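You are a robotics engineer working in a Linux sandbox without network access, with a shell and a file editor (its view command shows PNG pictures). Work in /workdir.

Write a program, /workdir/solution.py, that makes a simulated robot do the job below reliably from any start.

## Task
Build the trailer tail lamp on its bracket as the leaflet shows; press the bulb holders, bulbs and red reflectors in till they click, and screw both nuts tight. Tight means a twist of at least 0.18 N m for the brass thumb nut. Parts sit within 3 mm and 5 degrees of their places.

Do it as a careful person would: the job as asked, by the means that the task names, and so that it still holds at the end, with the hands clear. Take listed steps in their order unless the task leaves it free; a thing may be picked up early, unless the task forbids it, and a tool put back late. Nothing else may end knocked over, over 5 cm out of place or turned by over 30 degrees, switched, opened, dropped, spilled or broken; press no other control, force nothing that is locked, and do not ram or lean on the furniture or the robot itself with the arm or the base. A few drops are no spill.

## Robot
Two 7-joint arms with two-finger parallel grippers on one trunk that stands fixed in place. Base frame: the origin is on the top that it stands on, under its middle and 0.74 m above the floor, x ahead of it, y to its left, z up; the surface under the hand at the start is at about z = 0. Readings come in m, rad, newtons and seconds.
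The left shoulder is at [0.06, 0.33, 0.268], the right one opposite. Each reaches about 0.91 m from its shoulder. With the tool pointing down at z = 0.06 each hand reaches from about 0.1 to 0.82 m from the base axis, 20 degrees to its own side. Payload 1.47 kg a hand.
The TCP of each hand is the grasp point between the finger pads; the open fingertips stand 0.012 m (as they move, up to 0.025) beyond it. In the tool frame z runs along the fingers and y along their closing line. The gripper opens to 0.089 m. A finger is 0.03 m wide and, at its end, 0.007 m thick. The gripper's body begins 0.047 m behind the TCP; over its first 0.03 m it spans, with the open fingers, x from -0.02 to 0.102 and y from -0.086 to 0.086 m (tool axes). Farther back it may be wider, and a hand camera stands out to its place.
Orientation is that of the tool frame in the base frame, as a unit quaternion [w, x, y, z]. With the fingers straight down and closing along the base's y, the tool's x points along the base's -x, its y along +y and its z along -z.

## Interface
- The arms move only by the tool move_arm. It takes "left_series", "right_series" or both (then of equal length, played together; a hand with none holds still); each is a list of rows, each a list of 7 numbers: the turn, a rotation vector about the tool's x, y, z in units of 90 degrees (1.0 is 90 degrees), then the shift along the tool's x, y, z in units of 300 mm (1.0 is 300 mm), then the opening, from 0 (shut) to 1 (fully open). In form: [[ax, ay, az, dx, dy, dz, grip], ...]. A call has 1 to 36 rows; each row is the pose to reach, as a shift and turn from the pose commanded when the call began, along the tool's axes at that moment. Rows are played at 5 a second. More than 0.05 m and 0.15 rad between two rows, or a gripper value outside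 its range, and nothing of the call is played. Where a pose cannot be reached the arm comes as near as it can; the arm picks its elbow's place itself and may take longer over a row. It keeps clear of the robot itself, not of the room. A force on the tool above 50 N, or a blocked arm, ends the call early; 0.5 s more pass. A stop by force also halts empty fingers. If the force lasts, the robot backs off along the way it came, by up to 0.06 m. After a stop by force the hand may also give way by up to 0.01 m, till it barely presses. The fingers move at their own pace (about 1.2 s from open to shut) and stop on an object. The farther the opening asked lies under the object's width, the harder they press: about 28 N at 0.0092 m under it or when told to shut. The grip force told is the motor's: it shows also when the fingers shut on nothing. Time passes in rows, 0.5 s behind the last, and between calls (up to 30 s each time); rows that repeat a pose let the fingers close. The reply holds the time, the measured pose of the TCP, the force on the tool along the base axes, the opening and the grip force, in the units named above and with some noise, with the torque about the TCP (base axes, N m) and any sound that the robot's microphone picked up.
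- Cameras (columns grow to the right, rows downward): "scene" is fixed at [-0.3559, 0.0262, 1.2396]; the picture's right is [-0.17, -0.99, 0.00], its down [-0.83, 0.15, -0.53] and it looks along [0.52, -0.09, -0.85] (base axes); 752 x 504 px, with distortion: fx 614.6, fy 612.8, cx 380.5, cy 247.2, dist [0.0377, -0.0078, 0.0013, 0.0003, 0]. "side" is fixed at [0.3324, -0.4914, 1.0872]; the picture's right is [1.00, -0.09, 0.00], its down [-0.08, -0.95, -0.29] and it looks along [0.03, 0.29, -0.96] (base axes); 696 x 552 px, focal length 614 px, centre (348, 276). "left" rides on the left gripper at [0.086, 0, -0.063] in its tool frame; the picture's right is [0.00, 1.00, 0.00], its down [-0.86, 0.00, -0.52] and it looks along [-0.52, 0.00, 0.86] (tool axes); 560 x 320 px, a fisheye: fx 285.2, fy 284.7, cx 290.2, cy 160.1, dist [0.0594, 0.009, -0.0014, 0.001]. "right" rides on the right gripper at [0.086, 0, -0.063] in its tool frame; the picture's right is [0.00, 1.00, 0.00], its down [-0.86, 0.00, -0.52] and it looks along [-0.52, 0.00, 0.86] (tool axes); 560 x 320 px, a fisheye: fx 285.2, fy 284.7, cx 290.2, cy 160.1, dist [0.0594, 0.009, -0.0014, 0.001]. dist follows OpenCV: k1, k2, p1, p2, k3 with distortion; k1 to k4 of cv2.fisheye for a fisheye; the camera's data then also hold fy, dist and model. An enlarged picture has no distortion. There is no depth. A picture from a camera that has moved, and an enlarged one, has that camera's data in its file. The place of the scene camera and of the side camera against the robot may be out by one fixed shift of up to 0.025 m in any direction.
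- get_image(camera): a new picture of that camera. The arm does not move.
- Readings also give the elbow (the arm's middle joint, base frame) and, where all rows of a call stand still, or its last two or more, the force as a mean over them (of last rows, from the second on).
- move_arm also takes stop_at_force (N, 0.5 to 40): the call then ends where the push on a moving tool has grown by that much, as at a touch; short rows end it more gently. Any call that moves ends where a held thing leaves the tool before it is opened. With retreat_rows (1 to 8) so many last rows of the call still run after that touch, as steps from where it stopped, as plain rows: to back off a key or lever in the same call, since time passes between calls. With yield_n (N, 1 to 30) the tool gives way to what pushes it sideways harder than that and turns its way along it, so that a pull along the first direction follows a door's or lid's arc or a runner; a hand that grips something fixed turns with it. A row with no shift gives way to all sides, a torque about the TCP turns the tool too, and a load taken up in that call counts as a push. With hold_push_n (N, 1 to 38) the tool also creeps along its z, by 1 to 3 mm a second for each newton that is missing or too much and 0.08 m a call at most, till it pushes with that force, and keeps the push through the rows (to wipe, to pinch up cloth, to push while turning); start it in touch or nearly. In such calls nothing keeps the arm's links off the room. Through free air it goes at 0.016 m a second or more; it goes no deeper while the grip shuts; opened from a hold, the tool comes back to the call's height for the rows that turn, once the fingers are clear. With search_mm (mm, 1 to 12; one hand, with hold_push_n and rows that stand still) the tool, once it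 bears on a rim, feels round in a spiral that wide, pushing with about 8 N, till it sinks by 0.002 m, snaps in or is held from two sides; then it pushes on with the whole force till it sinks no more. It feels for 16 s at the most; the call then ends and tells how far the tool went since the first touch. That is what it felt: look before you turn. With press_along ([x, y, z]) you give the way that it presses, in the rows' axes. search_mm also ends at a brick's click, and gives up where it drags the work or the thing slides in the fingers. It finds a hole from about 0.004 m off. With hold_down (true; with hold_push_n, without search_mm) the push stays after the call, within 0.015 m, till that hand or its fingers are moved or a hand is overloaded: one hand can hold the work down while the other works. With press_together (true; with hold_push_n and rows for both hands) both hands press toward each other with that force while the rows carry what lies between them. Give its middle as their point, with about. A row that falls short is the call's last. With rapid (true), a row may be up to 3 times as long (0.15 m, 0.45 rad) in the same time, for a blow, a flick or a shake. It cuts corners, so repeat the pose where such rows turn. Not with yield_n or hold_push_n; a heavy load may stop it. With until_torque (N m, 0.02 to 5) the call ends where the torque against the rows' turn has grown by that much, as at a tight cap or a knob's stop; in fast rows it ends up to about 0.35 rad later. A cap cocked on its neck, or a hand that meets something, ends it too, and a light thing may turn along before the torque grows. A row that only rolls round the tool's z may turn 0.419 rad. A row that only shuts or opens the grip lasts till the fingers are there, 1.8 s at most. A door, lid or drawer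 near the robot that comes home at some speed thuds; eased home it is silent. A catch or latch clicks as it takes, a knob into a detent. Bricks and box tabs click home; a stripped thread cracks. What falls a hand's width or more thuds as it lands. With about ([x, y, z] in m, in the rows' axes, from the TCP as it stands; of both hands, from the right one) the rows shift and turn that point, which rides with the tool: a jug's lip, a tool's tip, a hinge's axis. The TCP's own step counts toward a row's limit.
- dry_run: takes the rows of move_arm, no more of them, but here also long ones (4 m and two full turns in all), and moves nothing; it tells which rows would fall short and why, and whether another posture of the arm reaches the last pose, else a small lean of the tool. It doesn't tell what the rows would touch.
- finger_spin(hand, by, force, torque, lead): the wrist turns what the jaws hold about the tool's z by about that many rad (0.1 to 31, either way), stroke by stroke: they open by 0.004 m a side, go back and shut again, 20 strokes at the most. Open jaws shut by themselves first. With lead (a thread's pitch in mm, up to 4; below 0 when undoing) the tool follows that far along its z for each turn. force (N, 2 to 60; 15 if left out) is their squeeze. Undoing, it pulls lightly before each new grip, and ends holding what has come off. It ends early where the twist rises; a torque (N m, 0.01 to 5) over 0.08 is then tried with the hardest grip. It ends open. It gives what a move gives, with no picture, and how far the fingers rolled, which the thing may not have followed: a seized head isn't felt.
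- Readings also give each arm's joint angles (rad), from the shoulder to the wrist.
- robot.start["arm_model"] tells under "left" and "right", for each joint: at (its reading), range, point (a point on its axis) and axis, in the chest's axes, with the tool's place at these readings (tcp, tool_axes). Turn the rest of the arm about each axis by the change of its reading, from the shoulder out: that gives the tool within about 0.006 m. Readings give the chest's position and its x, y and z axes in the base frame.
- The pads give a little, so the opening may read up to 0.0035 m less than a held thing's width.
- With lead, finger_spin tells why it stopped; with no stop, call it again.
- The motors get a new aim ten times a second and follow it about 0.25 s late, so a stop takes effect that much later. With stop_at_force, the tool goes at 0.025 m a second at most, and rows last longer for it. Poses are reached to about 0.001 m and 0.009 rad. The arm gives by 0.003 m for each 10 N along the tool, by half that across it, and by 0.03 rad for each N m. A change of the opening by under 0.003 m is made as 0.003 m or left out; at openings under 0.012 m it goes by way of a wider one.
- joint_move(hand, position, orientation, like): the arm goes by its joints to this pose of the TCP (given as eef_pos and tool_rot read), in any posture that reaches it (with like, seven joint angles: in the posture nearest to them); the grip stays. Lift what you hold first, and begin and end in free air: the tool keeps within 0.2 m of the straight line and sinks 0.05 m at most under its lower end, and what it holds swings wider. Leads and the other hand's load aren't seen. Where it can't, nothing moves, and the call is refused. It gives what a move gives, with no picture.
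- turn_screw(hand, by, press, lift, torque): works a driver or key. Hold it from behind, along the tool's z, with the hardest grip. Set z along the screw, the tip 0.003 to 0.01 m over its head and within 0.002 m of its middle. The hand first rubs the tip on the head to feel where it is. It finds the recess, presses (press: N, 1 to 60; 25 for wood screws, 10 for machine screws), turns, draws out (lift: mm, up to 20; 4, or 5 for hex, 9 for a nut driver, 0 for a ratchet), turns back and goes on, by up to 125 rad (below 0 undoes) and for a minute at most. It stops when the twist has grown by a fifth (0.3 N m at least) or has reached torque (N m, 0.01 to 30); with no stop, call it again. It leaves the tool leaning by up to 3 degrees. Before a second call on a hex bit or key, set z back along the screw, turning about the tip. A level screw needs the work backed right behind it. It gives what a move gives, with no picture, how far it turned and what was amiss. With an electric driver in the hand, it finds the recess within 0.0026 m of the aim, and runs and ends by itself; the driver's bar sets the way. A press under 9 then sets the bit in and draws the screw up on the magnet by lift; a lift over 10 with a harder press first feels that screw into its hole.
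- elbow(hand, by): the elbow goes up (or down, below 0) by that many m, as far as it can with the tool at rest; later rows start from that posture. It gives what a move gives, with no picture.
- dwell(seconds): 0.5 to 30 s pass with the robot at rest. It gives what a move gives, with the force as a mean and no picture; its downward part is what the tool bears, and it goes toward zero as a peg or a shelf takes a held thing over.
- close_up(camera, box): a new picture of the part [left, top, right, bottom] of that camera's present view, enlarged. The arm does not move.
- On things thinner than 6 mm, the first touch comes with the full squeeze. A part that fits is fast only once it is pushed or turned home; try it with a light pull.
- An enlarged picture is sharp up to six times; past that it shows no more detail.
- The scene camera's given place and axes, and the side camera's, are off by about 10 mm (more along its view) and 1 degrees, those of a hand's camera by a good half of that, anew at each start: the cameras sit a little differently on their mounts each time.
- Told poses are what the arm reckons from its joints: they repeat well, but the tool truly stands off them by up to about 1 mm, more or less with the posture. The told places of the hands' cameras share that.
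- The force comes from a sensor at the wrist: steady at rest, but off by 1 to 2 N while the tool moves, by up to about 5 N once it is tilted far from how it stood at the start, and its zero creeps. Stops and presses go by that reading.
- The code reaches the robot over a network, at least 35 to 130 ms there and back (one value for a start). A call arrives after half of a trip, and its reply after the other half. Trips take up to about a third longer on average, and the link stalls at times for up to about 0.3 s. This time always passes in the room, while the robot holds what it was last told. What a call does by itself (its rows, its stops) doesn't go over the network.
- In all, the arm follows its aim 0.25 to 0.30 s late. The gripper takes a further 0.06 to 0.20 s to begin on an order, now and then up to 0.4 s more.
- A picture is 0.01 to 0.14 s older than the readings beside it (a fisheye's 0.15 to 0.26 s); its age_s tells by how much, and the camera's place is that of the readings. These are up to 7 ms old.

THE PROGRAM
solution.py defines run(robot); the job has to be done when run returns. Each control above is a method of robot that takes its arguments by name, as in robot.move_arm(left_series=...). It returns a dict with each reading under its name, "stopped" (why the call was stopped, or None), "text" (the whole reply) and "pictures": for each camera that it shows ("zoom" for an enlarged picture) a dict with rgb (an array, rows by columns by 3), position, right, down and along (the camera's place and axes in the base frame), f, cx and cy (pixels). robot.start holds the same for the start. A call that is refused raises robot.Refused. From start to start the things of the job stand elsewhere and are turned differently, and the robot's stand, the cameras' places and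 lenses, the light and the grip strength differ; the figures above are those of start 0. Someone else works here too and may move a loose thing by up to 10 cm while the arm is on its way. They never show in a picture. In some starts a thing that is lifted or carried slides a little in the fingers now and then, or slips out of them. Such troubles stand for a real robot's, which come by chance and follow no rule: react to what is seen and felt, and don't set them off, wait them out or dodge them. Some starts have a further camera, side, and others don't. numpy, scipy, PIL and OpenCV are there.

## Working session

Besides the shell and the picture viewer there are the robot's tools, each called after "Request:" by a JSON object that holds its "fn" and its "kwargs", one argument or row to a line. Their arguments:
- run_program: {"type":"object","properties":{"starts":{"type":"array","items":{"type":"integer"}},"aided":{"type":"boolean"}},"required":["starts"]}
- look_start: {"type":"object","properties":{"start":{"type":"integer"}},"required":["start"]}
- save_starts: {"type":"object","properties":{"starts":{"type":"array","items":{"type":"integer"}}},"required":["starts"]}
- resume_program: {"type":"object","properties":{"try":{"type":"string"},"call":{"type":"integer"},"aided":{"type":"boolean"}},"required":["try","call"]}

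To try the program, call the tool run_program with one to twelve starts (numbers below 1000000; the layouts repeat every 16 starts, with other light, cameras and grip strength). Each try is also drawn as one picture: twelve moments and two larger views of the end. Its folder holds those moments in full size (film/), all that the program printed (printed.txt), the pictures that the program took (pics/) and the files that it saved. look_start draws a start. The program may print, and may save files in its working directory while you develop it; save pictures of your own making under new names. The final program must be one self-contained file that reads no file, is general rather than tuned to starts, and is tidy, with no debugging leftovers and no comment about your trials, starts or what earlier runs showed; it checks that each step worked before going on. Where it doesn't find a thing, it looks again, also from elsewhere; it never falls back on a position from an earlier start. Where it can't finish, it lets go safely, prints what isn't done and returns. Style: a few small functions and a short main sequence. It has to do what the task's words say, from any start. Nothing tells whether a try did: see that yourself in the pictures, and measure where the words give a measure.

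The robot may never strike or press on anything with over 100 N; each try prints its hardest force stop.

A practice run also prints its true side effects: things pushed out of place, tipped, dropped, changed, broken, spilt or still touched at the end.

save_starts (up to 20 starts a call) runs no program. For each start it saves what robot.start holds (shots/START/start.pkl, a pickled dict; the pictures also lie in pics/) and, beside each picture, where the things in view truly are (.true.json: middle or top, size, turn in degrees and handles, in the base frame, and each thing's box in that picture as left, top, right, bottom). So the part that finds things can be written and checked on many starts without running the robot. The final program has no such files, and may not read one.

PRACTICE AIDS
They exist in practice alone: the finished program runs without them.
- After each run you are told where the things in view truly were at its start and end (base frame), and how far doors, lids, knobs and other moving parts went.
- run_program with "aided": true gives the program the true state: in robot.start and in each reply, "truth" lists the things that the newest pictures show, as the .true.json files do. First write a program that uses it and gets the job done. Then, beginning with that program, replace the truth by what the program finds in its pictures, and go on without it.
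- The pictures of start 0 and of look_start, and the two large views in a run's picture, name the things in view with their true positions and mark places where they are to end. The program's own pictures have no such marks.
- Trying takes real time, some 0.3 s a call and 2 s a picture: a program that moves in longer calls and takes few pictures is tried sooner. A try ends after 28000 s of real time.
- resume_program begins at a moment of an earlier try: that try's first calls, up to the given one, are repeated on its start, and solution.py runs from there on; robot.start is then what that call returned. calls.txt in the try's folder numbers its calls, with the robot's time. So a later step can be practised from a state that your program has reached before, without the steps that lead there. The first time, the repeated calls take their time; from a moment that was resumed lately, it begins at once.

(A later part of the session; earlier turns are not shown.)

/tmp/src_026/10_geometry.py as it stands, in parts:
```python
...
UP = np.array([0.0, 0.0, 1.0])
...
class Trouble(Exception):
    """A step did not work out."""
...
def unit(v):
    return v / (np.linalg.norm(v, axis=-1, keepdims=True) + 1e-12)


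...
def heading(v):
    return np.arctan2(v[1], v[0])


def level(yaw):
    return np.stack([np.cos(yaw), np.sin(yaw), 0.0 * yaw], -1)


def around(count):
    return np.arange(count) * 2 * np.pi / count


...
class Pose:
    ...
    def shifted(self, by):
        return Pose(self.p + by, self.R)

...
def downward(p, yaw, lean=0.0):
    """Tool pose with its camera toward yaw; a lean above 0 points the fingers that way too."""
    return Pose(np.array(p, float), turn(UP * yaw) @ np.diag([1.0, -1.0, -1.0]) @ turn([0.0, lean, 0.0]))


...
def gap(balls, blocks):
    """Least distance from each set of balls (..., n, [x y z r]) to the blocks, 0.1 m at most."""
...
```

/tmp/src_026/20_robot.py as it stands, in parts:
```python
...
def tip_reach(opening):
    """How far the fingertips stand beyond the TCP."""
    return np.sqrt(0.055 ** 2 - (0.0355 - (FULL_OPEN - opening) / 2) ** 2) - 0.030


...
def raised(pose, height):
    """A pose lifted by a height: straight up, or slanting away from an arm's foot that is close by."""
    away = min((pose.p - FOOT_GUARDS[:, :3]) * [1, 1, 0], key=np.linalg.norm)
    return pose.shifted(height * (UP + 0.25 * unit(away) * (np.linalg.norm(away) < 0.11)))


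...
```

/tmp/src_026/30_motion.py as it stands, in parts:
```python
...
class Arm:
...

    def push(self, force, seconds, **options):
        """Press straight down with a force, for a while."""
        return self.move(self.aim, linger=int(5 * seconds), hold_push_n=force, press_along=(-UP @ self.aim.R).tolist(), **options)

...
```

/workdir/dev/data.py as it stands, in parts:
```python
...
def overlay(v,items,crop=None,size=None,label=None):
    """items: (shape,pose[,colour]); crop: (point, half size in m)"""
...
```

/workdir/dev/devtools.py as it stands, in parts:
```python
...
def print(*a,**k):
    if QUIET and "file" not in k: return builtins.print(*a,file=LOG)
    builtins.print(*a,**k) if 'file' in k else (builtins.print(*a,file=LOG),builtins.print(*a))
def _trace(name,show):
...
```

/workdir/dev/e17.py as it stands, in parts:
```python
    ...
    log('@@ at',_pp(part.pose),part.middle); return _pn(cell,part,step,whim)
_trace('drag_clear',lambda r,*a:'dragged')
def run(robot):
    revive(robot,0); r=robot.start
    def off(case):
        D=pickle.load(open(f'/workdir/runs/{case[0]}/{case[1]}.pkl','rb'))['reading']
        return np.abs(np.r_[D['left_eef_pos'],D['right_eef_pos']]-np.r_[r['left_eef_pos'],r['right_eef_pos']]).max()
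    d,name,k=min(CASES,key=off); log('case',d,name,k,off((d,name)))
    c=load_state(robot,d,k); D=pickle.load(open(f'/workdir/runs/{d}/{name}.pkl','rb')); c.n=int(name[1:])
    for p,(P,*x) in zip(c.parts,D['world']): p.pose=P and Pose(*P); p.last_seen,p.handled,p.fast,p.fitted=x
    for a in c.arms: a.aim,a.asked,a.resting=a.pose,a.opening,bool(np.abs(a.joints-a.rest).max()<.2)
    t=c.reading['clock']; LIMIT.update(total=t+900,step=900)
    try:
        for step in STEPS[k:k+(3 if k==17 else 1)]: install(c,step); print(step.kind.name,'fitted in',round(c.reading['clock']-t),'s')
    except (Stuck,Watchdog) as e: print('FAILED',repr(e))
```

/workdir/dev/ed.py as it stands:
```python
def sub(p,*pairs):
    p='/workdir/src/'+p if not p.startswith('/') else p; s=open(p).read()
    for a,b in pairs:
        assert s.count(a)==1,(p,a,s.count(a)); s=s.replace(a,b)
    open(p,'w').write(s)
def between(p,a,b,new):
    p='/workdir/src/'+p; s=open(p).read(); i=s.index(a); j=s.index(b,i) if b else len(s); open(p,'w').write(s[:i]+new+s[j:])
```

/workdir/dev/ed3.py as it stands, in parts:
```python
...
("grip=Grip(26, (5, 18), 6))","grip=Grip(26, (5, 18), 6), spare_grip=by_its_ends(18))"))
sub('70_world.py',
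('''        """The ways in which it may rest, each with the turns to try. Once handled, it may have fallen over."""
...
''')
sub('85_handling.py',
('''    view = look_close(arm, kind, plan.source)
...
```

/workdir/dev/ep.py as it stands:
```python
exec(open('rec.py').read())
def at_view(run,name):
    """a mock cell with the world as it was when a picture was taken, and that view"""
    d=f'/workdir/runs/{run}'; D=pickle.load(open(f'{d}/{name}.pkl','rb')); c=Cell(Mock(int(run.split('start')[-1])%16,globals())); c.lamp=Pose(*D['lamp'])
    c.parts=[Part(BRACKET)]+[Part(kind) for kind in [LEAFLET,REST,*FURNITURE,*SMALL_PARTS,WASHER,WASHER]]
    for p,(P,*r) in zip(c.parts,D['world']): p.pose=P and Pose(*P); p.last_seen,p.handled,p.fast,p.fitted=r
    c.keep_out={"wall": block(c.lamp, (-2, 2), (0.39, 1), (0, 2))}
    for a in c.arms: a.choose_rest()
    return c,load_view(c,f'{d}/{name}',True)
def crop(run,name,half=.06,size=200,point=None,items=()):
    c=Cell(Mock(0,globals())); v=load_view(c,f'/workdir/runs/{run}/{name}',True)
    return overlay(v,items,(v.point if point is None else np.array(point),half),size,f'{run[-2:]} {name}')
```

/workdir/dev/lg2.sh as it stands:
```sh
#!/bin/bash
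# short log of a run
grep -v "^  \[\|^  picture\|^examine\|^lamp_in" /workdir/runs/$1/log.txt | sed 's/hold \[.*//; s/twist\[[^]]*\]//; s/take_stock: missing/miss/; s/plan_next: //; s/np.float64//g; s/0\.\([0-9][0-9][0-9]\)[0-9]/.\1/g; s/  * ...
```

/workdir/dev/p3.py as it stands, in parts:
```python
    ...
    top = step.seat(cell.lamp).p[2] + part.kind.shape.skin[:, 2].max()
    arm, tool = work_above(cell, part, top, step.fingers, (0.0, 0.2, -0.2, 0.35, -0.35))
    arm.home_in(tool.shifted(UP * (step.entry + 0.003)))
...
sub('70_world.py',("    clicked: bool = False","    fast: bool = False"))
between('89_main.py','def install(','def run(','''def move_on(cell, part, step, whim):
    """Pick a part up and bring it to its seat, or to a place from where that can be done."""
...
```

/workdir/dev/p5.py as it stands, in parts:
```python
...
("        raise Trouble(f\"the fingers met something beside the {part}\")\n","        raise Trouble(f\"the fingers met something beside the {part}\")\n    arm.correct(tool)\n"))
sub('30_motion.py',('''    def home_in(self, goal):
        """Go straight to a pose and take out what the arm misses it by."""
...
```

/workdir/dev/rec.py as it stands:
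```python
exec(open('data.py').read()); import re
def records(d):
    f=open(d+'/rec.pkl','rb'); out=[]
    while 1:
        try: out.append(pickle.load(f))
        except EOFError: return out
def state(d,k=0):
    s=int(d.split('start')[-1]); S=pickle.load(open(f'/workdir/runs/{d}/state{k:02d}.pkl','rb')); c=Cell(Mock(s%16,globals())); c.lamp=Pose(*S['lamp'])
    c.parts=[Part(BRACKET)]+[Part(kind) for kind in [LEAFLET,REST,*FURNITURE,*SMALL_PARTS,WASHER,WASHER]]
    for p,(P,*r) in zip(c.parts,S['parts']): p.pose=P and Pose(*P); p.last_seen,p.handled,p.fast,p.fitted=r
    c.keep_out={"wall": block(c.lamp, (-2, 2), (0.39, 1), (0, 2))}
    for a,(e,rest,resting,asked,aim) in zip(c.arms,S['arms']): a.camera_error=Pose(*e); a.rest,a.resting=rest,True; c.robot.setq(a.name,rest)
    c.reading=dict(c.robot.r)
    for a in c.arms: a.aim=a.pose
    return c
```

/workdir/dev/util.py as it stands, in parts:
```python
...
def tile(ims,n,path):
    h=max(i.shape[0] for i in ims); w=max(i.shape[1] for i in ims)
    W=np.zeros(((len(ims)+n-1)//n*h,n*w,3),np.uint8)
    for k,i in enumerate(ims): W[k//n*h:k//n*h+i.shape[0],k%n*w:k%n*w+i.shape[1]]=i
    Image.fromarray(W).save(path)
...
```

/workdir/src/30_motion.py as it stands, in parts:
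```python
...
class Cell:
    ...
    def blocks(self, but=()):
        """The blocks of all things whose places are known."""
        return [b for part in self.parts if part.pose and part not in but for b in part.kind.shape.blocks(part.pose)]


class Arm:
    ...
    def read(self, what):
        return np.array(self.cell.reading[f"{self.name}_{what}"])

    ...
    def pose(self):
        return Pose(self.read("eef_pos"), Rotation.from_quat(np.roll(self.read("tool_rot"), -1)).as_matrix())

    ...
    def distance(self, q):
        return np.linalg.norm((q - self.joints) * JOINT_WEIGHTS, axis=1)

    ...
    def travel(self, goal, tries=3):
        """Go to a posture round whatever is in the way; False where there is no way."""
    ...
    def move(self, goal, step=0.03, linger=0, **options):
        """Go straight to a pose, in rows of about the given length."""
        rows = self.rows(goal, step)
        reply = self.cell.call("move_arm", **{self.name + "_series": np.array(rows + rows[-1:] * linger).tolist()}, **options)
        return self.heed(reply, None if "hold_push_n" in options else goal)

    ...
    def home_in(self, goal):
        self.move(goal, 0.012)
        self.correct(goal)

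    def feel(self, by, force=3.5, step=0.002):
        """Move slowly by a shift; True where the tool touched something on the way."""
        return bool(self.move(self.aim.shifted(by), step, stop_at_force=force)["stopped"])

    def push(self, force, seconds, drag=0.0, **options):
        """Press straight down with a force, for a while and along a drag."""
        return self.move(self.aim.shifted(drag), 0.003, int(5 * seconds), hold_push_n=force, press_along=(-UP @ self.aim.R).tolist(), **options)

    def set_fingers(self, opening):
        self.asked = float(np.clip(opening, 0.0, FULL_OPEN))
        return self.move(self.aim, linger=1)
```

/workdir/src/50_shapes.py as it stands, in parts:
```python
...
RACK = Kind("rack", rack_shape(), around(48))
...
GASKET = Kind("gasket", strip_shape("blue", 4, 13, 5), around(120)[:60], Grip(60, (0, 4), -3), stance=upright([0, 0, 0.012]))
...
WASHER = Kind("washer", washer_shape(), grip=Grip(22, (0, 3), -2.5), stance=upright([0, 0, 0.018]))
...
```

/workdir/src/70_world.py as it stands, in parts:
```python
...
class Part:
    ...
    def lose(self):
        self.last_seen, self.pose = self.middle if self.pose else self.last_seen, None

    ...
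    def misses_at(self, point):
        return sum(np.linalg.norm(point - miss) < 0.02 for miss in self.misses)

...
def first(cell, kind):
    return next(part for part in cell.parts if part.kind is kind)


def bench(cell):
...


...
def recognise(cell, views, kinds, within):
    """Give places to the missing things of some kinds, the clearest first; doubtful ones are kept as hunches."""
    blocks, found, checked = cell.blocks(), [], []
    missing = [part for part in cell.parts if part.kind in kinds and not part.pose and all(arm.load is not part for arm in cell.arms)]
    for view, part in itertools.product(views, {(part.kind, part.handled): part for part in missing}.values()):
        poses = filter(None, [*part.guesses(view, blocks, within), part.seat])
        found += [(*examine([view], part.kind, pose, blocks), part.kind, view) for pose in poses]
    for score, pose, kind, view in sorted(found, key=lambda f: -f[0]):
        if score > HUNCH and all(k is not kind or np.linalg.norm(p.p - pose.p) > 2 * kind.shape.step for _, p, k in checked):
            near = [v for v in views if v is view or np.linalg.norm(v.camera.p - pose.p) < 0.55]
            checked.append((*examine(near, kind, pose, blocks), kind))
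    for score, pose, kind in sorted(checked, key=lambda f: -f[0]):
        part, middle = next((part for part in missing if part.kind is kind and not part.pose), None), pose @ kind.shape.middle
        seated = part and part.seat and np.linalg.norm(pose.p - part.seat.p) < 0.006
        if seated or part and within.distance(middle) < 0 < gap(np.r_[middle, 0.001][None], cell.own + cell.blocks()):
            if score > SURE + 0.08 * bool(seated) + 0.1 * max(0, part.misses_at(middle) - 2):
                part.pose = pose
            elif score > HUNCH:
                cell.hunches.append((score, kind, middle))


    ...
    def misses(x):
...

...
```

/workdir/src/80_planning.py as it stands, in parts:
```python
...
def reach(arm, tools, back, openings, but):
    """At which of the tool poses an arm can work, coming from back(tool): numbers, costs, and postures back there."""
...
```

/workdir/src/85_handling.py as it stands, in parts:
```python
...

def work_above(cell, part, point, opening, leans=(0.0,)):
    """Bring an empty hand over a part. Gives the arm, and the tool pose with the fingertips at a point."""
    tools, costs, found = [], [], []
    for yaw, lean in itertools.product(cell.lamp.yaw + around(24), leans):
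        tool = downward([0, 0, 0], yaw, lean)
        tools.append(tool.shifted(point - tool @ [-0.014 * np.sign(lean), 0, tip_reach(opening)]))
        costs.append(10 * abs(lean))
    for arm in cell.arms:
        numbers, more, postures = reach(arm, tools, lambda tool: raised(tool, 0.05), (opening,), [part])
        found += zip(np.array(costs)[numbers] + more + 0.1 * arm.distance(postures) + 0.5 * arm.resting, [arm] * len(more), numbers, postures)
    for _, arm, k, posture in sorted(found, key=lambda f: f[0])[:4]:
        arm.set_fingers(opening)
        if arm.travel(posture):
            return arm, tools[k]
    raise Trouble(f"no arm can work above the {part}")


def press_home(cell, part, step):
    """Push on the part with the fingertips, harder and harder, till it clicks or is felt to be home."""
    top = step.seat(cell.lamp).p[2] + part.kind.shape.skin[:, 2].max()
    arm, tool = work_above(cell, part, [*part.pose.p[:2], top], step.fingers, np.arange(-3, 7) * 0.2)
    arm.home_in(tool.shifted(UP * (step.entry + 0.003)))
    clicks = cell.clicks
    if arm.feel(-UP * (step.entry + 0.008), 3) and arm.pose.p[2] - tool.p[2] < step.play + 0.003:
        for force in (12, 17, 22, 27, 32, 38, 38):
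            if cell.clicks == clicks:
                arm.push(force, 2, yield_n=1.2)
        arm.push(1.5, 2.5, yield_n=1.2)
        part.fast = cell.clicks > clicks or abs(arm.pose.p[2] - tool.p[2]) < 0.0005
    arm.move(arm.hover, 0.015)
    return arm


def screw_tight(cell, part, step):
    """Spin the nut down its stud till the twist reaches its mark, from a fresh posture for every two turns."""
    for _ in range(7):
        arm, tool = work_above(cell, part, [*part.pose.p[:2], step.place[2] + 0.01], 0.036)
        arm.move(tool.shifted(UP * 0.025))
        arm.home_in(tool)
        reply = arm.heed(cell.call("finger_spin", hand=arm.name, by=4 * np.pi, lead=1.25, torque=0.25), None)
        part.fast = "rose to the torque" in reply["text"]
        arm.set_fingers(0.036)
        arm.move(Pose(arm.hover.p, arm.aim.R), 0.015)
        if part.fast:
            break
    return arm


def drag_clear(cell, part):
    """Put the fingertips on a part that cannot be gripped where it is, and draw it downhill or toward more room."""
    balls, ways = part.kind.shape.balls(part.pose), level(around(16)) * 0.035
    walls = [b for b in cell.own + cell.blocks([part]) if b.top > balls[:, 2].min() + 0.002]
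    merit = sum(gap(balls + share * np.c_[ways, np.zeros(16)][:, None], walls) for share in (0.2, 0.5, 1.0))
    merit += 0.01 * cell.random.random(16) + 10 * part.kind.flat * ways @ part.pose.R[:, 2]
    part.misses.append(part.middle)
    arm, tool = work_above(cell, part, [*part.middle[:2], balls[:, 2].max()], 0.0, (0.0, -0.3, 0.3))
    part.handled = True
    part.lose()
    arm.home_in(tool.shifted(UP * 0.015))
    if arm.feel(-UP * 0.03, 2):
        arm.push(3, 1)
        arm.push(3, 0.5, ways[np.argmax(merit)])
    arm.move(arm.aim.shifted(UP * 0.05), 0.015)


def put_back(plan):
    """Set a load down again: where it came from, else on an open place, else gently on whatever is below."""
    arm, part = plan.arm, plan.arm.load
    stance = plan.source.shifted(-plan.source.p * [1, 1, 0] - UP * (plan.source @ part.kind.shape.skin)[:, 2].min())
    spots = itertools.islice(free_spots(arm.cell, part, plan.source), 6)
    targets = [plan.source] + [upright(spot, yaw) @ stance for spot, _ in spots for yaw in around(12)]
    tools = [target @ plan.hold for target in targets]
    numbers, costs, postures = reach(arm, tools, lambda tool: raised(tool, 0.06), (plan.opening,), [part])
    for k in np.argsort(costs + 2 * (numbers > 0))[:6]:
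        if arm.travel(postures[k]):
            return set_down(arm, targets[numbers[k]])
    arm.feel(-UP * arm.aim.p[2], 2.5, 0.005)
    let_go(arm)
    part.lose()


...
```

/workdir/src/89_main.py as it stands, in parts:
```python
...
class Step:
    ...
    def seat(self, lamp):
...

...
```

Request:
{"fn": "resume_program", "kwargs": {
  "try": "026_start100",
  "call": 88
}}

```text
start 100: the program ran to its end; ended at 1067 s after 338 calls; force stops 0; side effects: none; picture: runs/028_start100/film.png
truly, at the start (base frame, m): blue lamp gasket middle [0.361, 0.428, 0.014], turned 2.0 degrees; black lamp cover middle [0.473, -0.127, 0.017], turned -92.0 degrees; chrome reflector cup middle [0.102, -0.241, 0.013], turned 105.0 degrees; orange lamp lens middle [0.224, -0.049, 0.019], turned -153.0 degrees; chrome reflector cup middle [0.192, -0.16, 0.013], turned -156.0 degrees; red lamp lens middle [0.189, 0.052, 0.019], turned -163.0 degrees; chrome reflector cup middle [0.479, 0.213, 0.013], turned -67.0 degrees; white lamp lens middle [0.36, -0.186, 0.019], turned 15.0 degrees; nylon washer middle [0.25, 0.56, 0.02], turned -90.0 degrees; nylon washer middle [0.25, 0.51, 0.02], turned -90.0 degrees; orange bulb holder middle [0.238, 0.325, 0.014], turned 149.0 degrees; orange lamp bulb middle [0.382, 0.638, 0.01], turned 99.0 degrees; red bulb holder middle [0.502, 0.675, 0.014], turned 163.0 degrees; red lamp bulb middle [0.448, 0.562, 0.009], turned -4.0 degrees; white bulb holder middle [0.352, 0.59, 0.014], turned -16.0 degrees; white lamp bulb middle [0.142, 0.501, 0.009], turned 152.0 degrees
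truly, at the end (base frame, m): blue lamp gasket middle [0.362, 0.397, 0.011], turned 0.0 degrees; black lamp cover middle [0.473, -0.127, 0.017], turned -92.0 degrees; chrome reflector cup middle [0.102, -0.241, 0.013], turned 105.0 degrees; orange lamp lens middle [0.224, -0.049, 0.019], turned -153.0 degrees; chrome reflector cup middle [0.192, -0.16, 0.013], turned -156.0 degrees; red lamp lens middle [0.189, 0.052, 0.019], turned -163.0 degrees; chrome reflector cup middle [0.479, 0.213, 0.013], turned -67.0 degrees; white lamp lens middle [0.36, -0.186, 0.019], turned 15.0 degrees; nylon washer middle [0.25, 0.56, 0.02], turned -90.0 degrees; nylon washer middle [0.25, 0.51, 0.02], turned -90.0 degrees; orange bulb holder middle [0.238, 0.325, 0.014], turned 149.0 degrees; orange lamp bulb middle [0.382, 0.638, 0.01], turned 99.0 degrees; red bulb holder middle [0.502, 0.675, 0.014], turned 163.0 degrees; red lamp bulb middle [0.448, 0.562, 0.009], turned -4.0 degrees; white bulb holder middle [0.352, 0.59, 0.014], turned -16.0 degrees; white lamp bulb middle [0.142, 0.501, 0.009], turned 152.0 degrees
no arm can take the gasket from where it seems to lie; trying again
no arm can take the gasket from where it seems to lie; trying again
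no arm can take the gasket from where it seems to lie; trying again
no arm can take the gasket from where it seems to lie; trying again
no arm can take the gasket from where it seems to lie; trying again
no arm can take the gasket from where it seems to lie; trying again
the fingers met something beside the gasket; trying again
no arm can take the gasket from where it seems to lie; trying again
no arm can take the gasket from where it seems to lie; trying again
FAILED Watchdog()
```

Request:
{"fn": "resume_program", "kwargs": {
  "try": "026_start99",
  "call": 689
}}

```text
start 99: the program ran to its end; ended at 1245 s after 23 calls; force stops 0; side effects: none; picture: runs/029_start99/film.png
truly, at the start (base frame, m): blue lamp gasket middle [0.582, 0.318, 0.014], turned -45.0 degrees; black lamp cover middle [0.21, 0.079, 0.017], turned -46.0 degrees; chrome reflector cup middle [-0.001, 0.177, 0.013], turned 22.0 degrees; orange lamp lens middle [0.205, 0.277, 0.019], turned 161.0 degrees; chrome reflector cup middle [0.463, 0.039, 0.013], turned -133.0 degrees; red lamp lens middle [0.162, -0.023, 0.019], turned 134.0 degrees; chrome reflector cup middle [0.318, -0.289, 0.013], turned -135.0 degrees; white lamp lens middle [0.105, -0.191, 0.019], turned 100.0 degrees; nylon washer middle [0.573, 0.502, 0.02], turned -135.0 degrees; nylon washer middle [0.537, 0.467, 0.02], turned -135.0 degrees; orange bulb holder middle [0.845, 0.335, 0.014], turned 18.0 degrees; orange lamp bulb middle [0.361, 0.453, 0.01], turned -36.0 degrees; red bulb holder middle [0.314, 0.234, 0.014], turned -40.0 degrees; red lamp bulb middle [0.876, 0.15, 0.009], turned -65.0 degrees; white bulb holder middle [0.482, 0.491, 0.014], turned 152.0 degrees; white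 lamp bulb middle [0.71, 0.373, 0.009], turned -167.0 degrees
truly, at the end (base frame, m): blue lamp gasket middle [0.404, 0.163, 0.016], turned -135.0 degrees; black lamp cover middle [0.402, 0.162, 0.035], turned 45.0 degrees; chrome reflector cup middle [0.403, 0.163, 0.031], turned -150.0 degrees; orange lamp lens middle [0.179, 0.331, 0.019], turned -81.0 degrees; chrome reflector cup middle [0.447, 0.207, 0.031], turned -113.0 degrees; red lamp lens middle [0.472, 0.103, 0.019], turned 118.0 degrees; chrome reflector cup middle [0.36, 0.119, 0.031], turned -106.0 degrees; white lamp lens middle [0.054, -0.209, 0.019], turned 27.0 degrees; nylon washer middle [0.487, 0.247, 0.053], turned -163.0 degrees; nylon washer middle [0.552, 0.399, 0.002], turned -24.0 degrees; orange bulb holder middle [0.447, 0.206, 0.018], turned -123.0 degrees; orange lamp bulb middle [0.447, 0.206, 0.042], turned -139.0 degrees; red bulb holder middle [0.403, 0.163, 0.018], turned -47.0 degrees; red lamp bulb middle [0.403, 0.163, 0.042], turned -128.0 degrees; white bulb holder middle [0.36, 0.119, 0.019], turned 70.0 degrees; white lamp bulb middle [0.363, 0.118, 0.043], turned 141.0 degrees
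washer fitted in 32 s
```

Request:
{"fn": "resume_program", "kwargs": {
  "try": "026_start105",
  "call": 346
}}

```text
start 105: the program ran to its end; ended at 665 s after 39 calls; force stops 1, the hardest at 50 N; side effects: none; picture: runs/030_start105/film.png
truly, at the start (base frame, m): blue lamp gasket middle [0.32, 0.175, 0.014], turned 0.0 degrees; black lamp cover middle [0.137, -0.058, 0.017], turned 107.0 degrees; chrome reflector cup middle [0.314, -0.286, 0.013], turned -91.0 degrees; orange lamp lens middle [0.151, -0.416, 0.019], turned 113.0 degrees; chrome reflector cup middle [0.173, -0.289, 0.013], turned -92.0 degrees; red lamp lens middle [0.415, -0.168, 0.019], turned -171.0 degrees; chrome reflector cup middle [0.417, -0.291, 0.013], turned 180.0 degrees; white lamp lens middle [0.448, -0.427, 0.019], turned 82.0 degrees; nylon washer middle [0.24, 0.345, 0.02], turned -74.0 degrees; nylon washer middle [0.253, 0.296, 0.02], turned -74.0 degrees; orange bulb holder middle [0.443, 0.233, 0.014], turned 175.0 degrees; orange lamp bulb middle [0.173, 0.409, 0.01], turned -136.0 degrees; red bulb holder middle [0.508, 0.352, 0.014], turned 37.0 degrees; red lamp bulb middle [0.323, 0.44, 0.009], turned 11.0 degrees; white bulb holder middle [0.406, 0.1, 0.014], turned -8.0 degrees; white lamp bulb middle [0.428, 0.021, 0.009], turned 95.0 degrees
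truly, at the end (base frame, m): blue lamp gasket middle [0.32, -0.05, 0.016], turned -90.0 degrees; black lamp cover middle [0.137, -0.058, 0.017], turned 107.0 degrees; chrome reflector cup middle [0.32, 0.012, 0.031], turned -77.0 degrees; orange lamp lens middle [0.151, -0.416, 0.019], turned 113.0 degrees; chrome reflector cup middle [0.32, -0.111, 0.031], turned -18.0 degrees; red lamp lens middle [0.415, -0.168, 0.019], turned -171.0 degrees; chrome reflector cup middle [0.32, -0.05, 0.031], turned -174.0 degrees; white lamp lens middle [0.448, -0.427, 0.019], turned 82.0 degrees; nylon washer middle [0.24, 0.345, 0.02], turned -74.0 degrees; nylon washer middle [0.253, 0.296, 0.02], turned -74.0 degrees; orange bulb holder middle [0.32, 0.012, 0.018], turned -104.0 degrees; orange lamp bulb middle [0.173, 0.409, 0.01], turned -136.0 degrees; red bulb holder middle [0.466, 0.348, 0.013], turned -138.0 degrees; red lamp bulb middle [0.323, 0.44, 0.009], turned 11.0 degrees; white bulb holder middle [0.32, -0.112, 0.018], turned -38.0 degrees; white lamp bulb middle [0.428, 0.021, 0.009], turned 95.0 degrees
cup fitted in 60 s
```

```bash
cd /workdir/dev; python3 - <<'EOF'
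import pickle,glob
for run,names in (('026_start99',('v0646','v0654','v0658','v0675','v0690')),('026_start105',('v0347','v0350','v0353'))):
    T={}
    for n in names:
        for t in pickle.load(open(f'/workdir/runs/{run}/{n}.pkl','rb'))['truth'] or []:
            if any(w in t['name'] for w in('lens','holder')): T[t['name']]=[v for k,v in t.items() if 'middle' in k or k=='position'][:1]
    print(run,T)
EOF
./lg2.sh 028_start100 | head -50; ./lg2.sh 030_start105
```

```text
026_start99 {'orange lamp lens': [], 'red lamp lens': [], 'white lamp lens': [], 'orange bulb holder': [], 'red bulb holder': [], 'white bulb holder': []}
026_start105 {'orange lamp lens': [], 'red lamp lens': [], 'white lamp lens': [], 'orange bulb holder': [], 'red bulb holder': [], 'white bulb holder': []}
case 026_start100 v0089 0 .0009999999999996696
#### STEP 0 gasket at call 89 clock 166
miss gasket's rest, orange bulb | hunches 
@@ at [.362 .407 .011] yaw0.018 tilt0.364 [.362 .406 .013]
plan_next raised Trouble: no arm can take the gasket from where it seems to lie
no arm can take the gasket from where it seems to lie; trying again
miss gasket's rest, orange bulb | hunches 
@@ at [.362 .407 .011] yaw0.018 tilt0.356 [.362 0.407 .013]
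plan_next raised Trouble: no arm can take the gasket from where it seems to lie
no arm can take the gasket from where it seems to lie; trying again
miss gasket's rest, orange bulb | hunches 
drag_clear: dragged
miss gasket's rest, orange bulb | hunches gasket's rest 0.48 [0.447 0.855]
@@ at [.361 .404 .010] yaw0.021 tilt0.337 [.361 .403 .012]
plan_next raised Trouble: no arm can take the gasket from where it seems to lie
no arm can take the gasket from where it seems to lie; trying again
miss gasket's rest, orange bulb | hunches gasket's rest 0.48 [0.447 0.855], gasket's rest 0.37 [0.447 0.855], orange bulb 0.30 [0.
@@ at [.361 .404 .010] yaw0.022 tilt0.336 [.361 .403 .012]
plan_next raised Trouble: no arm can take the gasket from where it seems to lie
no arm can take the gasket from where it seems to lie; trying again
miss gasket's rest, orange bulb | hunches gasket's rest 0.48 [0.447 0.855], gasket's rest 0.37 [0.447 0.855], orange bulb 0.30 [0.
drag_clear: dragged
miss gasket's rest, gasket, orange bulb | hunches gasket's rest 0.48 [0.447 0.855], gasket's rest 0.37 [0.447 0.855], orange bulb 
miss gasket's rest, gasket, orange bulb | hunches gasket's rest 0.48 [0.447 0.855], gasket's rest 0.37 [0.447 0.855], orange bulb 
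miss orange bulb | hunches gasket's rest 0.48 [0.447 0.855], gasket's rest 0.37 [0.447 0.855], orange bulb 0.30 [0.345 0.254], gas
@@ at [.300 0.399 .009] yaw3.140 tilt0.161 [.300 .398 .011]
== gasket FIT left cost1.9 slants 0.25 0.20 open0.078 from [.300 0.399 .009] to [.370 .200 0.019 ] 
@@ at [.301 .398 .007] yaw-0.003 tilt0.206 [.301 .398 .009]
plan_next raised Trouble: no arm can take the gasket from where it seems to lie
no arm can take the gasket from where it seems to lie; trying again
miss gasket's rest, gasket, orange bulb | hunches gasket's rest 0.48 [0.447 0.855], gasket's rest 0.37 [0.447 0.855], orange bulb 
miss orange bulb | hunches gasket's rest 0.48 [0.447 0.855], gasket's rest 0.37 [0.447 0.855], orange bulb 0.30 [0.345 0.254], gas
@@ at [.300 .399 .009] yaw3.142 tilt0.162 [.300 .398 .011]
== gasket FIT left cost2.6 slants 0.26 0.20 open0.078 from [.300 .399 .009] to [.370 .200 0.019 ] 
@@ at [.363 .398 .012] yaw3.139 tilt0.000 [.363 .398 .014]
plan_next raised Trouble: no arm can take the gasket from where it seems to lie
no arm can take the gasket from where it seems to lie; trying again
miss gasket, orange bulb | hunches gasket's rest 0.48 [0.447 0.855], gasket's rest 0.37 [0.447 0.855], orange bulb 0.30 [0.345 0.2
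miss gasket, orange bulb | hunches gasket's rest 0.48 [0.447 0.855], gasket's rest 0.37 [0.447 0.855], orange bulb 0.30 [0.345 0.2
miss gasket, orange bulb | hunches gasket's rest 0.48 [0.447 0.855], gasket's rest 0.37 [0.447 0.855], orange bulb 0.30 [0.345 0.2
miss gasket's rest, gasket | hunches gasket's rest 0.48 [0.447 0.855], gasket's rest 0.37 [0.447 0.855], orange bulb 0.30 [0.345 0
miss gasket's rest, gasket | hunches gasket's rest 0.48 [0.447 0.855], gasket's rest 0.37 [0.447 0.855], orange bulb 0.30 [0.345 0
miss gasket's rest, gasket | hunches gasket's rest 0.48 [0.447 0.855], gasket's rest 0.37 [0.447 0.855], orange bulb 0.30 [0.345 0
miss gasket's rest, gasket | hunches gasket's rest 0.48 [0.447 0.855], gasket's rest 0.37 [0.447 0.855], orange bulb 0.30 [0.345 0
miss gasket's rest, gasket, orange bulb | hunches gasket's rest 0.48 [0.447 0.855], gasket's rest 0.37 [0.447 0.855], orange bulb 
miss gasket's rest, gasket, orange bulb | hunches gasket's rest 0.48 [0.447 0.855], gasket's rest 0.37 [0.447 0.855], orange bulb 
miss gasket's rest, gasket, orange bulb | hunches gasket's rest 0.48 [0.447 0.855], gasket's rest 0.37 [0.447 0.855], orange bulb 
miss gasket, orange bulb | hunches gasket's rest 0.48 [0.447 0.855], gasket's rest 0.37 [0.447 0.855], orange bulb 0.30 [0.345 0.2
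miss gasket, orange bulb | hunches gasket's rest 0.48 [0.447 0.855], gasket's rest 0.37 [0.447 0.855], orange bulb 0.30 [0.345 0.2
miss gasket, orange bulb | hunches gasket's rest 0.48 [0.447 0.855], gasket's rest 0.37 [0.447 0.855], orange bulb 0.30 [0.345 0.2
case 026_start105 v0347 6 .000999999999999837
#### STEP 6 cup at call 347 clock 604
miss | hunches 
@@ at [ .183 -.307 .001] yaw-0.000 tilt0.000 [ .183 -.307 .014]
== cup FIT right cost2.3 slants 0.39 0.39 open0.069 from [ .183 -.307 .001] to [ .320 -.111 0.021 ] 
check_load: v0380 shift [ 0.1 0.2 -0. ] turn [ 0. -0.003 -0. ] edges 0.75
check_seat: cup {'v0386': [0.93, 0.93, 0.93, 0.16]} (array([-0.4, -0.1, -0. ]), (0.0)) 
cup fitted in 60 s
```

```bash
cd /workdir/dev && python3 - <<'EOF'
import pickle,glob
t=pickle.load(open('/workdir/runs/026_start99/v0675.pkl','rb'))['truth']; print(t[0])
for run,names in (('026_start99',('v0646','v0654','v0658','v0675','v0690')),('026_start105',('v0347','v0350','v0353'))):
    T={}
    for n in names:
        for t in pickle.load(open(f'/workdir/runs/{run}/{n}.pkl','rb'))['truth'] or []:
            if any(w in t['name'] for w in('lens','holder')): T[t['name']]=[v for k,v in t.items() if isinstance(v,list)][:1]
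    print(run,T)
EOF
grep -A12 "drag_clear\|'hold_push_n': 3" ../runs/028_start100/log.txt | grep "^  \[" | head -3;  grep -B4 -A2 "'hold_push_n': 3" ../runs/028_start100/log.txt | cut -c1-220 | head -20
```

```text
{'name': 'blue lamp gasket', 'centre': [0.404, 0.163, 0.016], 'size': [0.28, 0.06, 0.004], 'yaw': -135.0, 'tilt': 0, 'foot_top_z': [0.014, 0.018]}
026_start99 {'orange lamp lens': [[0.447, 0.206, 0.057]], 'red lamp lens': [[0.403, 0.162, 0.057]], 'white lamp lens': [[0.359, 0.119, 0.057]], 'orange bulb holder': [[0.447, 0.206, 0.018]], 'red bulb holder': [[0.403, 0.163, 0.018]], 'white bulb holder': [[0.359, 0.119, 0.018]]}
026_start105 {'orange lamp lens': [[0.151, -0.416, 0.019]], 'red lamp lens': [[0.415, -0.168, 0.019]], 'white lamp lens': [[0.448, -0.427, 0.019]], 'orange bulb holder': [[0.32, 0.012, 0.018]], 'red bulb holder': [[0.32, -0.05, 0.018]], 'white bulb holder': [[0.32, -0.112, 0.018]]}
  [109] 197s move_ l {'hold_push_n': 3} p[0.3626,0.4072,0.04] F[-1.1,-0.6,3.2] w0.0 
  [110] 201s move_ l {'hold_push_n': 3} p[0.3626,0.3716,0.0302] F[-0.9,-0.1,2.9] w0.0 
  [111] 202s move_ l  p[0.3623,0.3717,0.0787] F[-0.3,-0.3,-0.2] w0.0 
  [105] 190s move_ l  p[0.3626,0.4063,0.0665] F[-0.1,-0.5,0.1] w0.0 
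  [106] 190s move_ l  p[0.3624,0.4075,0.0661] F[-0.2,-0.3,0.1] w0.0 
  [107] 191s move_ l  p[0.3623,0.4068,0.0665] F[-0.3,-0.1,0.1] w0.0 
  [108] 195s move_ l {'stop_at_force': 2} p[0.3627,0.4072,0.04] F[0.0,-0.4,0.2] w0.0 stopped in row 16 (left hand): FORCE
  [109] 197s move_ l {'hold_push_n': 3} p[0.3626,0.4072,0.04] F[-1.1,-0.6,3.2] w0.0 
  [110] 201s move_ l {'hold_push_n': 3} p[0.3626,0.3716,0.0302] F[-0.9,-0.1,2.9] w0.0 
  [111] 202s move_ l  p[0.3623,0.3717,0.0787] F[-0.3,-0.3,-0.2] w0.0 
drag_clear: dragged
--
  [125] 224s move_ l  p[0.4042,0.3312,0.3124] F[-0.4,-0.3,0.0] w0.0 
  [126] 226s joint l  p[0.3616,0.4035,0.0984] F[-0.3,-0.4,-0.3] w0.0 
  [127] 227s move_ l  p[0.3621,0.4034,0.0642] F[-0.3,-0.3,-0.1] w0.0 
  [128] 231s move_ l {'stop_at_force': 2} p[0.3624,0.4036,0.04] F[0.0,-0.1,0.4] w0.0 stopped in row 15 (left hand): FORCE
  [129] 232s move_ l {'hold_push_n': 3} p[0.3625,0.4036,0.04] F[-1.2,-0.5,3.0] w0.0 
  [130] 236s move_ l {'hold_push_n': 3} p[0.362,0.3685,0.0326] F[-0.5,1.5,2.4] w0.0 
  [131] 237s move_ l  p[0.3621,0.3681,0.0816] F[0.0,-0.3,-0.3] w0.0 
drag_clear: dragged
--
  [320] 720s move_ l  p[0.3612,0.3985,0.0597] F[0.7,0.0,0.2] w0.0 
  [321] 721s move_ l  p[0.3621,0.3979,0.0592] F[0.2,-0.2,0.2] w0.0 
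```

```bash
cd /workdir/dev && export OMP_NUM_THREADS=1 OPENBLAS_NUM_THREADS=1 && cat > /tmp/e.py <<'EOF'
exec(open('/workdir/dev/ed.py').read())
between('85_handling.py','def work_above','def press_home','''def come_over(cell, part, tools, costs, opening):
    """Bring an empty hand over the best of some tool poses at a part. Gives the arm and that pose."""
    found = []
    for arm in cell.arms:
        numbers, more, postures = reach(arm, tools, lambda tool: raised(tool, 0.05), (opening,), [part])
        found += zip(np.array(costs)[numbers] + more + 0.1 * arm.distance(postures) + 0.5 * arm.resting, [arm] * len(more), numbers, postures)
    for _, arm, k, posture in sorted(found, key=lambda f: f[0])[:4]:
        arm.set_fingers(opening)
        if arm.travel(posture):
            return arm, tools[k]
    raise Trouble(f"no arm can work at the {part}")


def work_above(cell, part, height, opening, leans=(0.0,)):
    """Bring an empty hand over a part in its seat. Gives the arm, and the tool pose with the fingertips at a height."""
    tools, costs = [], []
    for yaw, lean in itertools.product(cell.lamp.yaw + around(24), leans):
        tool = downward([0, 0, 0], yaw, lean)
        tools.append(tool.shifted([*part.pose.p[:2], height] - tool @ [-0.014 * np.sign(lean), 0, tip_reach(opening)]))
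        costs.append(10 * abs(lean))
    return come_over(cell, part, tools, costs, opening)


''')
sub('85_handling.py',('work_above(cell, part, [*part.pose.p[:2], top], step.fingers','work_above(cell, part, top, step.fingers'),
('work_above(cell, part, [*part.pose.p[:2], step.place[2] + 0.01], 0.036)','work_above(cell, part, step.place[2] + 0.01, 0.036)'))
between('85_handling.py','def drag_clear','def put_back','''def push_clear(cell, part):
    """Push a part that cannot be gripped where it is a little aside with the shut fingers: downhill, or toward more room."""
    balls, middle, tools, costs = part.kind.shape.balls(part.pose), part.middle, [], []
    walls = [b for b in cell.own + cell.blocks([part]) if b.top > balls[:, 2].min() + 0.002]
    for way, side, height in itertools.product(level(part.pose.yaw + around(16)), (-1, 1), (0.001, 0.006)):
        tip = (middle + way * (((balls[:, :3] - middle) @ way).min() - 0.014)) * [1, 1, 0] + UP * (balls[:, 2].min() + height)
        tools.append(downward(tip + UP * tip_reach(0), heading(way) + side * np.pi / 2))
        room = sum(gap(balls + [*(distance * way), 0], walls) for distance in (0.007, 0.02, 0.035))
        costs.append(200 * height - 40 * room - 40 * part.kind.flat * way @ part.pose.R[:, 2] + cell.random.random())
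    part.misses.append(middle)
    arm, tool = come_over(cell, part, tools, costs, 0.0)
    part.handled = True
    part.lose()
    arm.home_in(tool.shifted(UP * 0.04))
    if arm.feel(-UP * 0.04, 3, 0.004):
        arm.move(arm.aim.shifted(UP * 0.0015))
    arm.feel(unit((middle - tool.p) * [1, 1, 0]) * 0.042, 6, 0.004)
    arm.move(arm.aim.shifted(UP * 0.05), 0.015)


''')
sub('89_main.py',('drag_clear','push_clear'))
sub('30_motion.py',('''    def push(self, force, seconds, drag=0.0, **options):
        """Press straight down with a force, for a while and along a drag."""
        return self.move(self.aim.shifted(drag), 0.003, int(5 * seconds), hold_push_n''','''    def push(self, force, seconds, **options):
        """Press straight down with a force, for a while."""
        return self.move(self.aim, linger=int(5 * seconds), hold_push_n'''))
sub('70_world.py',('part.misses_at(middle) - 2)','part.misses_at(middle) - 5)'))
sub('/workdir/dev/e17.py',("_trace('drag_clear',lambda r,*a:'dragged')","_trace('push_clear',lambda r,*a:'pushed')"),("total=t+900,step=900","total=t+500,step=500"))
EOF
python3 /tmp/e.py; ./mk.sh dev/e17.py; cat > t77.py <<'EOF'
exec(open('ep.py').read()); import time
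_co=come_over
def come_over(cell,part,tools,costs,opening):
    a,t=_co(cell,part,tools,costs,opening); w=unit((part.middle-t.p)*[1,1,0]); print(a.name,t.p-UP*tip_reach(0),'way',w,'in rack',w@first(cell,RACK).pose.R); raise Trouble()
c,v=at_view('026_start99','v0690'); part=[p for p in c.parts if p.kind is WASHER and p.handled and not p.fitted][0]; part.lose(); recognise(c,[v],[WASHER],bench(c))
for _ in range(3):
    with suppress(Trouble): push_clear(c,part)
c,v=at_view('026_start100','v0089'); part=first(c,GASKET); recognise(c,[v],[GASKET],bench(c))
for _ in range(2):
    with suppress(Trouble): push_clear(c,part)
EOF
timeout 500 python3 -u t77.py
```

```text
left [0.5094 0.4466 0.0064] way [ 1. -0. -0.] in rack [-0.7082  0.706   0.    ]
left [0.5167 0.4289 0.0064] way [ 0.7071  0.7071 -0.    ] in rack [-1.     -0.0016  0.    ]
left [0.5094 0.4466 0.0064] way [ 1. -0. -0.] in rack [-0.7082  0.706   0.    ]
left [0.3619 0.4497 0.0003] way [ 0.0187 -0.9998 -0.    ] in rack [ 0.9998  0.0191 -0.    ]
left [0.3619 0.4497 0.0003] way [ 0.0187 -0.9998 -0.    ] in rack [ 0.9998  0.0191 -0.    ]
```

```bash
cd /workdir/dev && export OMP_NUM_THREADS=1 OPENBLAS_NUM_THREADS=1 && cat > /tmp/e.py <<'EOF'
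exec(open('/workdir/dev/ed.py').read())
sub('85_handling.py',('for way, side, height in itertools.product(level(part.pose.yaw + around(16)), (-1, 1), (0.001, 0.006)):','for way, spin, height in itertools.product(level(part.pose.yaw + around(24)), around(4), (0.001, 0.006)):'),
('.min() - 0.014))','.min() - 0.018))'),('heading(way) + side * np.pi / 2))','heading(way) + spin))'),('* 0.042, 6, 0.004)','* 0.042, 5, 0.004)'),
('costs.append(200 * height - 40 * room','costs.append(200 * height + 0.5 * abs(np.cos(spin)) - 60 * room'))
EOF
python3 /tmp/e.py; ./mk.sh dev/e17.py; timeout 500 python3 -u t77.py
```

```text
left [0.5549 0.4671 0.0114] way [-0.7071 -0.7071 -0.    ] in rack [ 1.      0.0016 -0.    ]
left [0.5549 0.4671 0.0114] way [-0.7071 -0.7071 -0.    ] in rack [ 1.      0.0016 -0.    ]
left [0.5549 0.4671 0.0114] way [-0.7071 -0.7071 -0.    ] in rack [ 1.      0.0016 -0.    ]
left [0.3618 0.4537 0.0003] way [ 0.0187 -0.9998 -0.    ] in rack [ 0.9998  0.0191 -0.    ]
left [0.3618 0.4537 0.0003] way [ 0.0187 -0.9998 -0.    ] in rack [ 0.9998  0.0191 -0.    ]
```

Request:
{"fn": "resume_program", "kwargs": {
  "try": "026_start100",
  "call": 88
}}

```text
start 100: the program ran to its end; ended at 556 s after 208 calls; force stops 0; side effects: none; picture: runs/031_start100/film.png
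truly, at the start (base frame, m): blue lamp gasket middle [0.361, 0.428, 0.014], turned 2.0 degrees; black lamp cover middle [0.473, -0.127, 0.017], turned -92.0 degrees; chrome reflector cup middle [0.102, -0.241, 0.013], turned 105.0 degrees; orange lamp lens middle [0.224, -0.049, 0.019], turned -153.0 degrees; chrome reflector cup middle [0.192, -0.16, 0.013], turned -156.0 degrees; red lamp lens middle [0.189, 0.052, 0.019], turned -163.0 degrees; chrome reflector cup middle [0.479, 0.213, 0.013], turned -67.0 degrees; white lamp lens middle [0.36, -0.186, 0.019], turned 15.0 degrees; nylon washer middle [0.25, 0.56, 0.02], turned -90.0 degrees; nylon washer middle [0.25, 0.51, 0.02], turned -90.0 degrees; orange bulb holder middle [0.238, 0.325, 0.014], turned 149.0 degrees; orange lamp bulb middle [0.382, 0.638, 0.01], turned 99.0 degrees; red bulb holder middle [0.502, 0.675, 0.014], turned 163.0 degrees; red lamp bulb middle [0.448, 0.562, 0.009], turned -4.0 degrees; white bulb holder middle [0.352, 0.59, 0.014], turned -16.0 degrees; white lamp bulb middle [0.142, 0.501, 0.009], turned 152.0 degrees
truly, at the end (base frame, m): blue lamp gasket middle [0.363, 0.388, 0.014], turned 0.0 degrees; black lamp cover middle [0.473, -0.127, 0.017], turned -92.0 degrees; chrome reflector cup middle [0.102, -0.241, 0.013], turned 105.0 degrees; orange lamp lens middle [0.224, -0.049, 0.019], turned -153.0 degrees; chrome reflector cup middle [0.192, -0.16, 0.013], turned -156.0 degrees; red lamp lens middle [0.189, 0.052, 0.019], turned -163.0 degrees; chrome reflector cup middle [0.479, 0.213, 0.013], turned -67.0 degrees; white lamp lens middle [0.36, -0.186, 0.019], turned 15.0 degrees; nylon washer middle [0.25, 0.56, 0.02], turned -90.0 degrees; nylon washer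 middle [0.25, 0.51, 0.02], turned -90.0 degrees; orange bulb holder middle [0.238, 0.325, 0.014], turned 149.0 degrees; orange lamp bulb middle [0.382, 0.638, 0.01], turned 99.0 degrees; red bulb holder middle [0.502, 0.675, 0.014], turned 163.0 degrees; red lamp bulb middle [0.448, 0.562, 0.009], turned -4.0 degrees; white bulb holder middle [0.352, 0.59, 0.014], turned -16.0 degrees; white lamp bulb middle [0.142, 0.501, 0.009], turned 152.0 degrees
no arm can take the gasket from where it seems to lie; trying again
no arm can take the gasket from where it seems to lie; trying again
no arm can take the gasket from where it seems to lie; trying again
no arm can take the gasket from where it seems to lie; trying again
no arm can take the gasket from where it seems to lie; trying again
no arm can take the gasket from where it seems to lie; trying again
no arm can take the gasket from where it seems to lie; trying again
no arm can take the gasket from where it seems to lie; trying again
no arm can take the gasket from where it seems to lie; trying again
no arm can take the gasket from where it seems to lie; trying again
no arm can work at the gasket; trying again
no arm can take the gasket from where it seems to lie; trying again
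no arm can take the gasket from where it seems to lie; trying again
no arm can take the gasket from where it seems to lie; trying again
no arm can take the gasket from where it seems to lie; trying again
FAILED Stuck('the gasket could not be fitted')
```

```bash
cd /workdir/dev && ./lg2.sh 031_start100 | grep "@@\|push" | head -24; grep -B5 "push_clear: pushed" ../runs/031_start100/log.txt | cut -c1-170 | head -28; export OMP_NUM_THREADS=1; cat > t74.py <<'EOF'
exec(open('ep.py').read()); import time
ims=[]; N=sorted(os.path.basename(f)[:-4] for f in glob.glob('/workdir/runs/031_start100/v0*.pkl'))
for n in N[2:8:2]+N[-1:]:
        c,v=at_view('031_start100',n); ims.append(cv2.resize(overlay(v,[]),(500,300)))
tile(ims[:6],2,'/tmp/a.png')
EOF
python3 t74.py
```

```text
@@ at [.362 .407 .011] yaw0.018 tilt0.365 [.362 .406 .013]
@@ at [.362 .407 .011] yaw0.018 tilt0.357 [.362 0.407 .013]
push_clear: pushed
@@ at [.363 .391 .010] yaw0.001 tilt0.309 [.363 0.391 0.012 ]
@@ at [.363 .391 .010] yaw0.001 tilt0.319 [.363 .390 .012]
push_clear: pushed
@@ at [.363 .391 .010] yaw0.001 tilt0.316 [.363 .390 .012]
@@ at [.363 .391 .010] yaw0.001 tilt0.309 [.363 .390 0.012 ]
@@ at [.425 .391 .008] yaw0.002 tilt0.299 [.425 .390 .010]
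@@ at [.300 .391 .008] yaw-0.001 tilt0.280 [.300 .390 .010]
@@ at [.299 .391 .007] yaw-0.000 tilt0.294 [.299 .390 .009]
@@ at [.425 .391 .008] yaw0.003 tilt0.301 [.425 .390 .010]
push_clear raised Trouble: no arm can work at the gasket
@@ at [.299 .391 .007] yaw-0.000 tilt0.293 [.299 .390 .009]
push_clear: pushed
@@ at [0.3 .391 .008] yaw-0.010 tilt0.281 [.299 .391 .010]
@@ at [.425 .391 .008] yaw-0.002 tilt0.290 [.425 .390 .010]
push_clear: pushed
push_clear: pushed
@@ at [.425 .390 0.012 ] yaw0.014 tilt0.405 [.425 .390 .013]
  [105] 190s move_ l  p[0.3614,0.4542,0.0652] F[-0.3,-0.5,0.0] w0.0 
  [106] 191s move_ l  p[0.3616,0.4539,0.0654] F[-0.3,-0.3,-0.2] w0.0 
  [107] 194s move_ l {'stop_at_force': 3} p[0.362,0.4541,0.0251] F[-0.2,-0.3,-0.1] w0.0 
  [108] 196s move_ l {'stop_at_force': 5} p[0.363,0.4303,0.0253] F[-0.3,0.4,-0.1] w0.0 stopped in row 8 (left hand): FORCE
  [109] 198s move_ l  p[0.3621,0.4308,0.076] F[-0.3,-0.4,-0.1] w0.0 
push_clear: pushed
--
  [126] 224s move_ l  p[0.3636,0.4381,0.0655] F[-0.4,-0.3,-0.2] w0.0 
  [127] 225s move_ l  p[0.3633,0.4379,0.0665] F[-0.6,-0.1,-0.2] w0.0 
  [128] 228s move_ l {'stop_at_force': 3} p[0.363,0.4376,0.0264] F[-0.3,-0.5,-0.2] w0.0 
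  [129] 229s move_ l {'stop_at_force': 5} p[0.3637,0.4305,0.0268] F[-0.4,0.1,-0.2] w0.0 stopped in row 4 (left hand): FORCE
  [130] 230s move_ l  p[0.3638,0.4302,0.0763] F[-0.2,-0.4,-0.3] w0.0 
push_clear: pushed
--
  [189] 324s move_ l  p[0.4262,0.4376,0.0648] F[-0.5,-0.4,0.0] w0.0 
  [190] 325s move_ l  p[0.4253,0.4378,0.0657] F[-0.4,0.0,-0.2] w0.0 
  [191] 328s move_ l {'stop_at_force': 3} p[0.4256,0.4384,0.0252] F[-0.4,-0.4,0.0] w0.0 
  [192] 329s move_ l {'stop_at_force': 5} p[0.4261,0.4303,0.0262] F[-0.1,0.0,-0.1] w0.0 stopped in row 4 (left hand): FORCE
  [193] 331s move_ l  p[0.4252,0.4303,0.0758] F[-0.3,-0.2,-0.3] w0.0 
push_clear: pushed
--
  [213] 364s move_ l  p[0.3868,0.4705,0.0667] F[-0.4,-0.3,-0.1] w0.0 
  [214] 365s move_ l  p[0.3851,0.4691,0.0647] F[-0.2,-0.2,0.1] w0.0 
  [215] 368s move_ l {'stop_at_force': 3} p[0.3857,0.4694,0.0254] F[-0.2,-0.1,-0.1] w0.0 
  [216] 371s move_ l {'stop_at_force': 5} p[0.3753,0.4312,0.0263] F[-0.5,2.4,1.3] w0.0 stopped in row 11 (left hand): FORCE
  [217] 373s move_ l  p[0.3746,0.4312,0.0757] F[-0.6,-0.1,-0.1] w0.0 
push_clear: pushed
--
```

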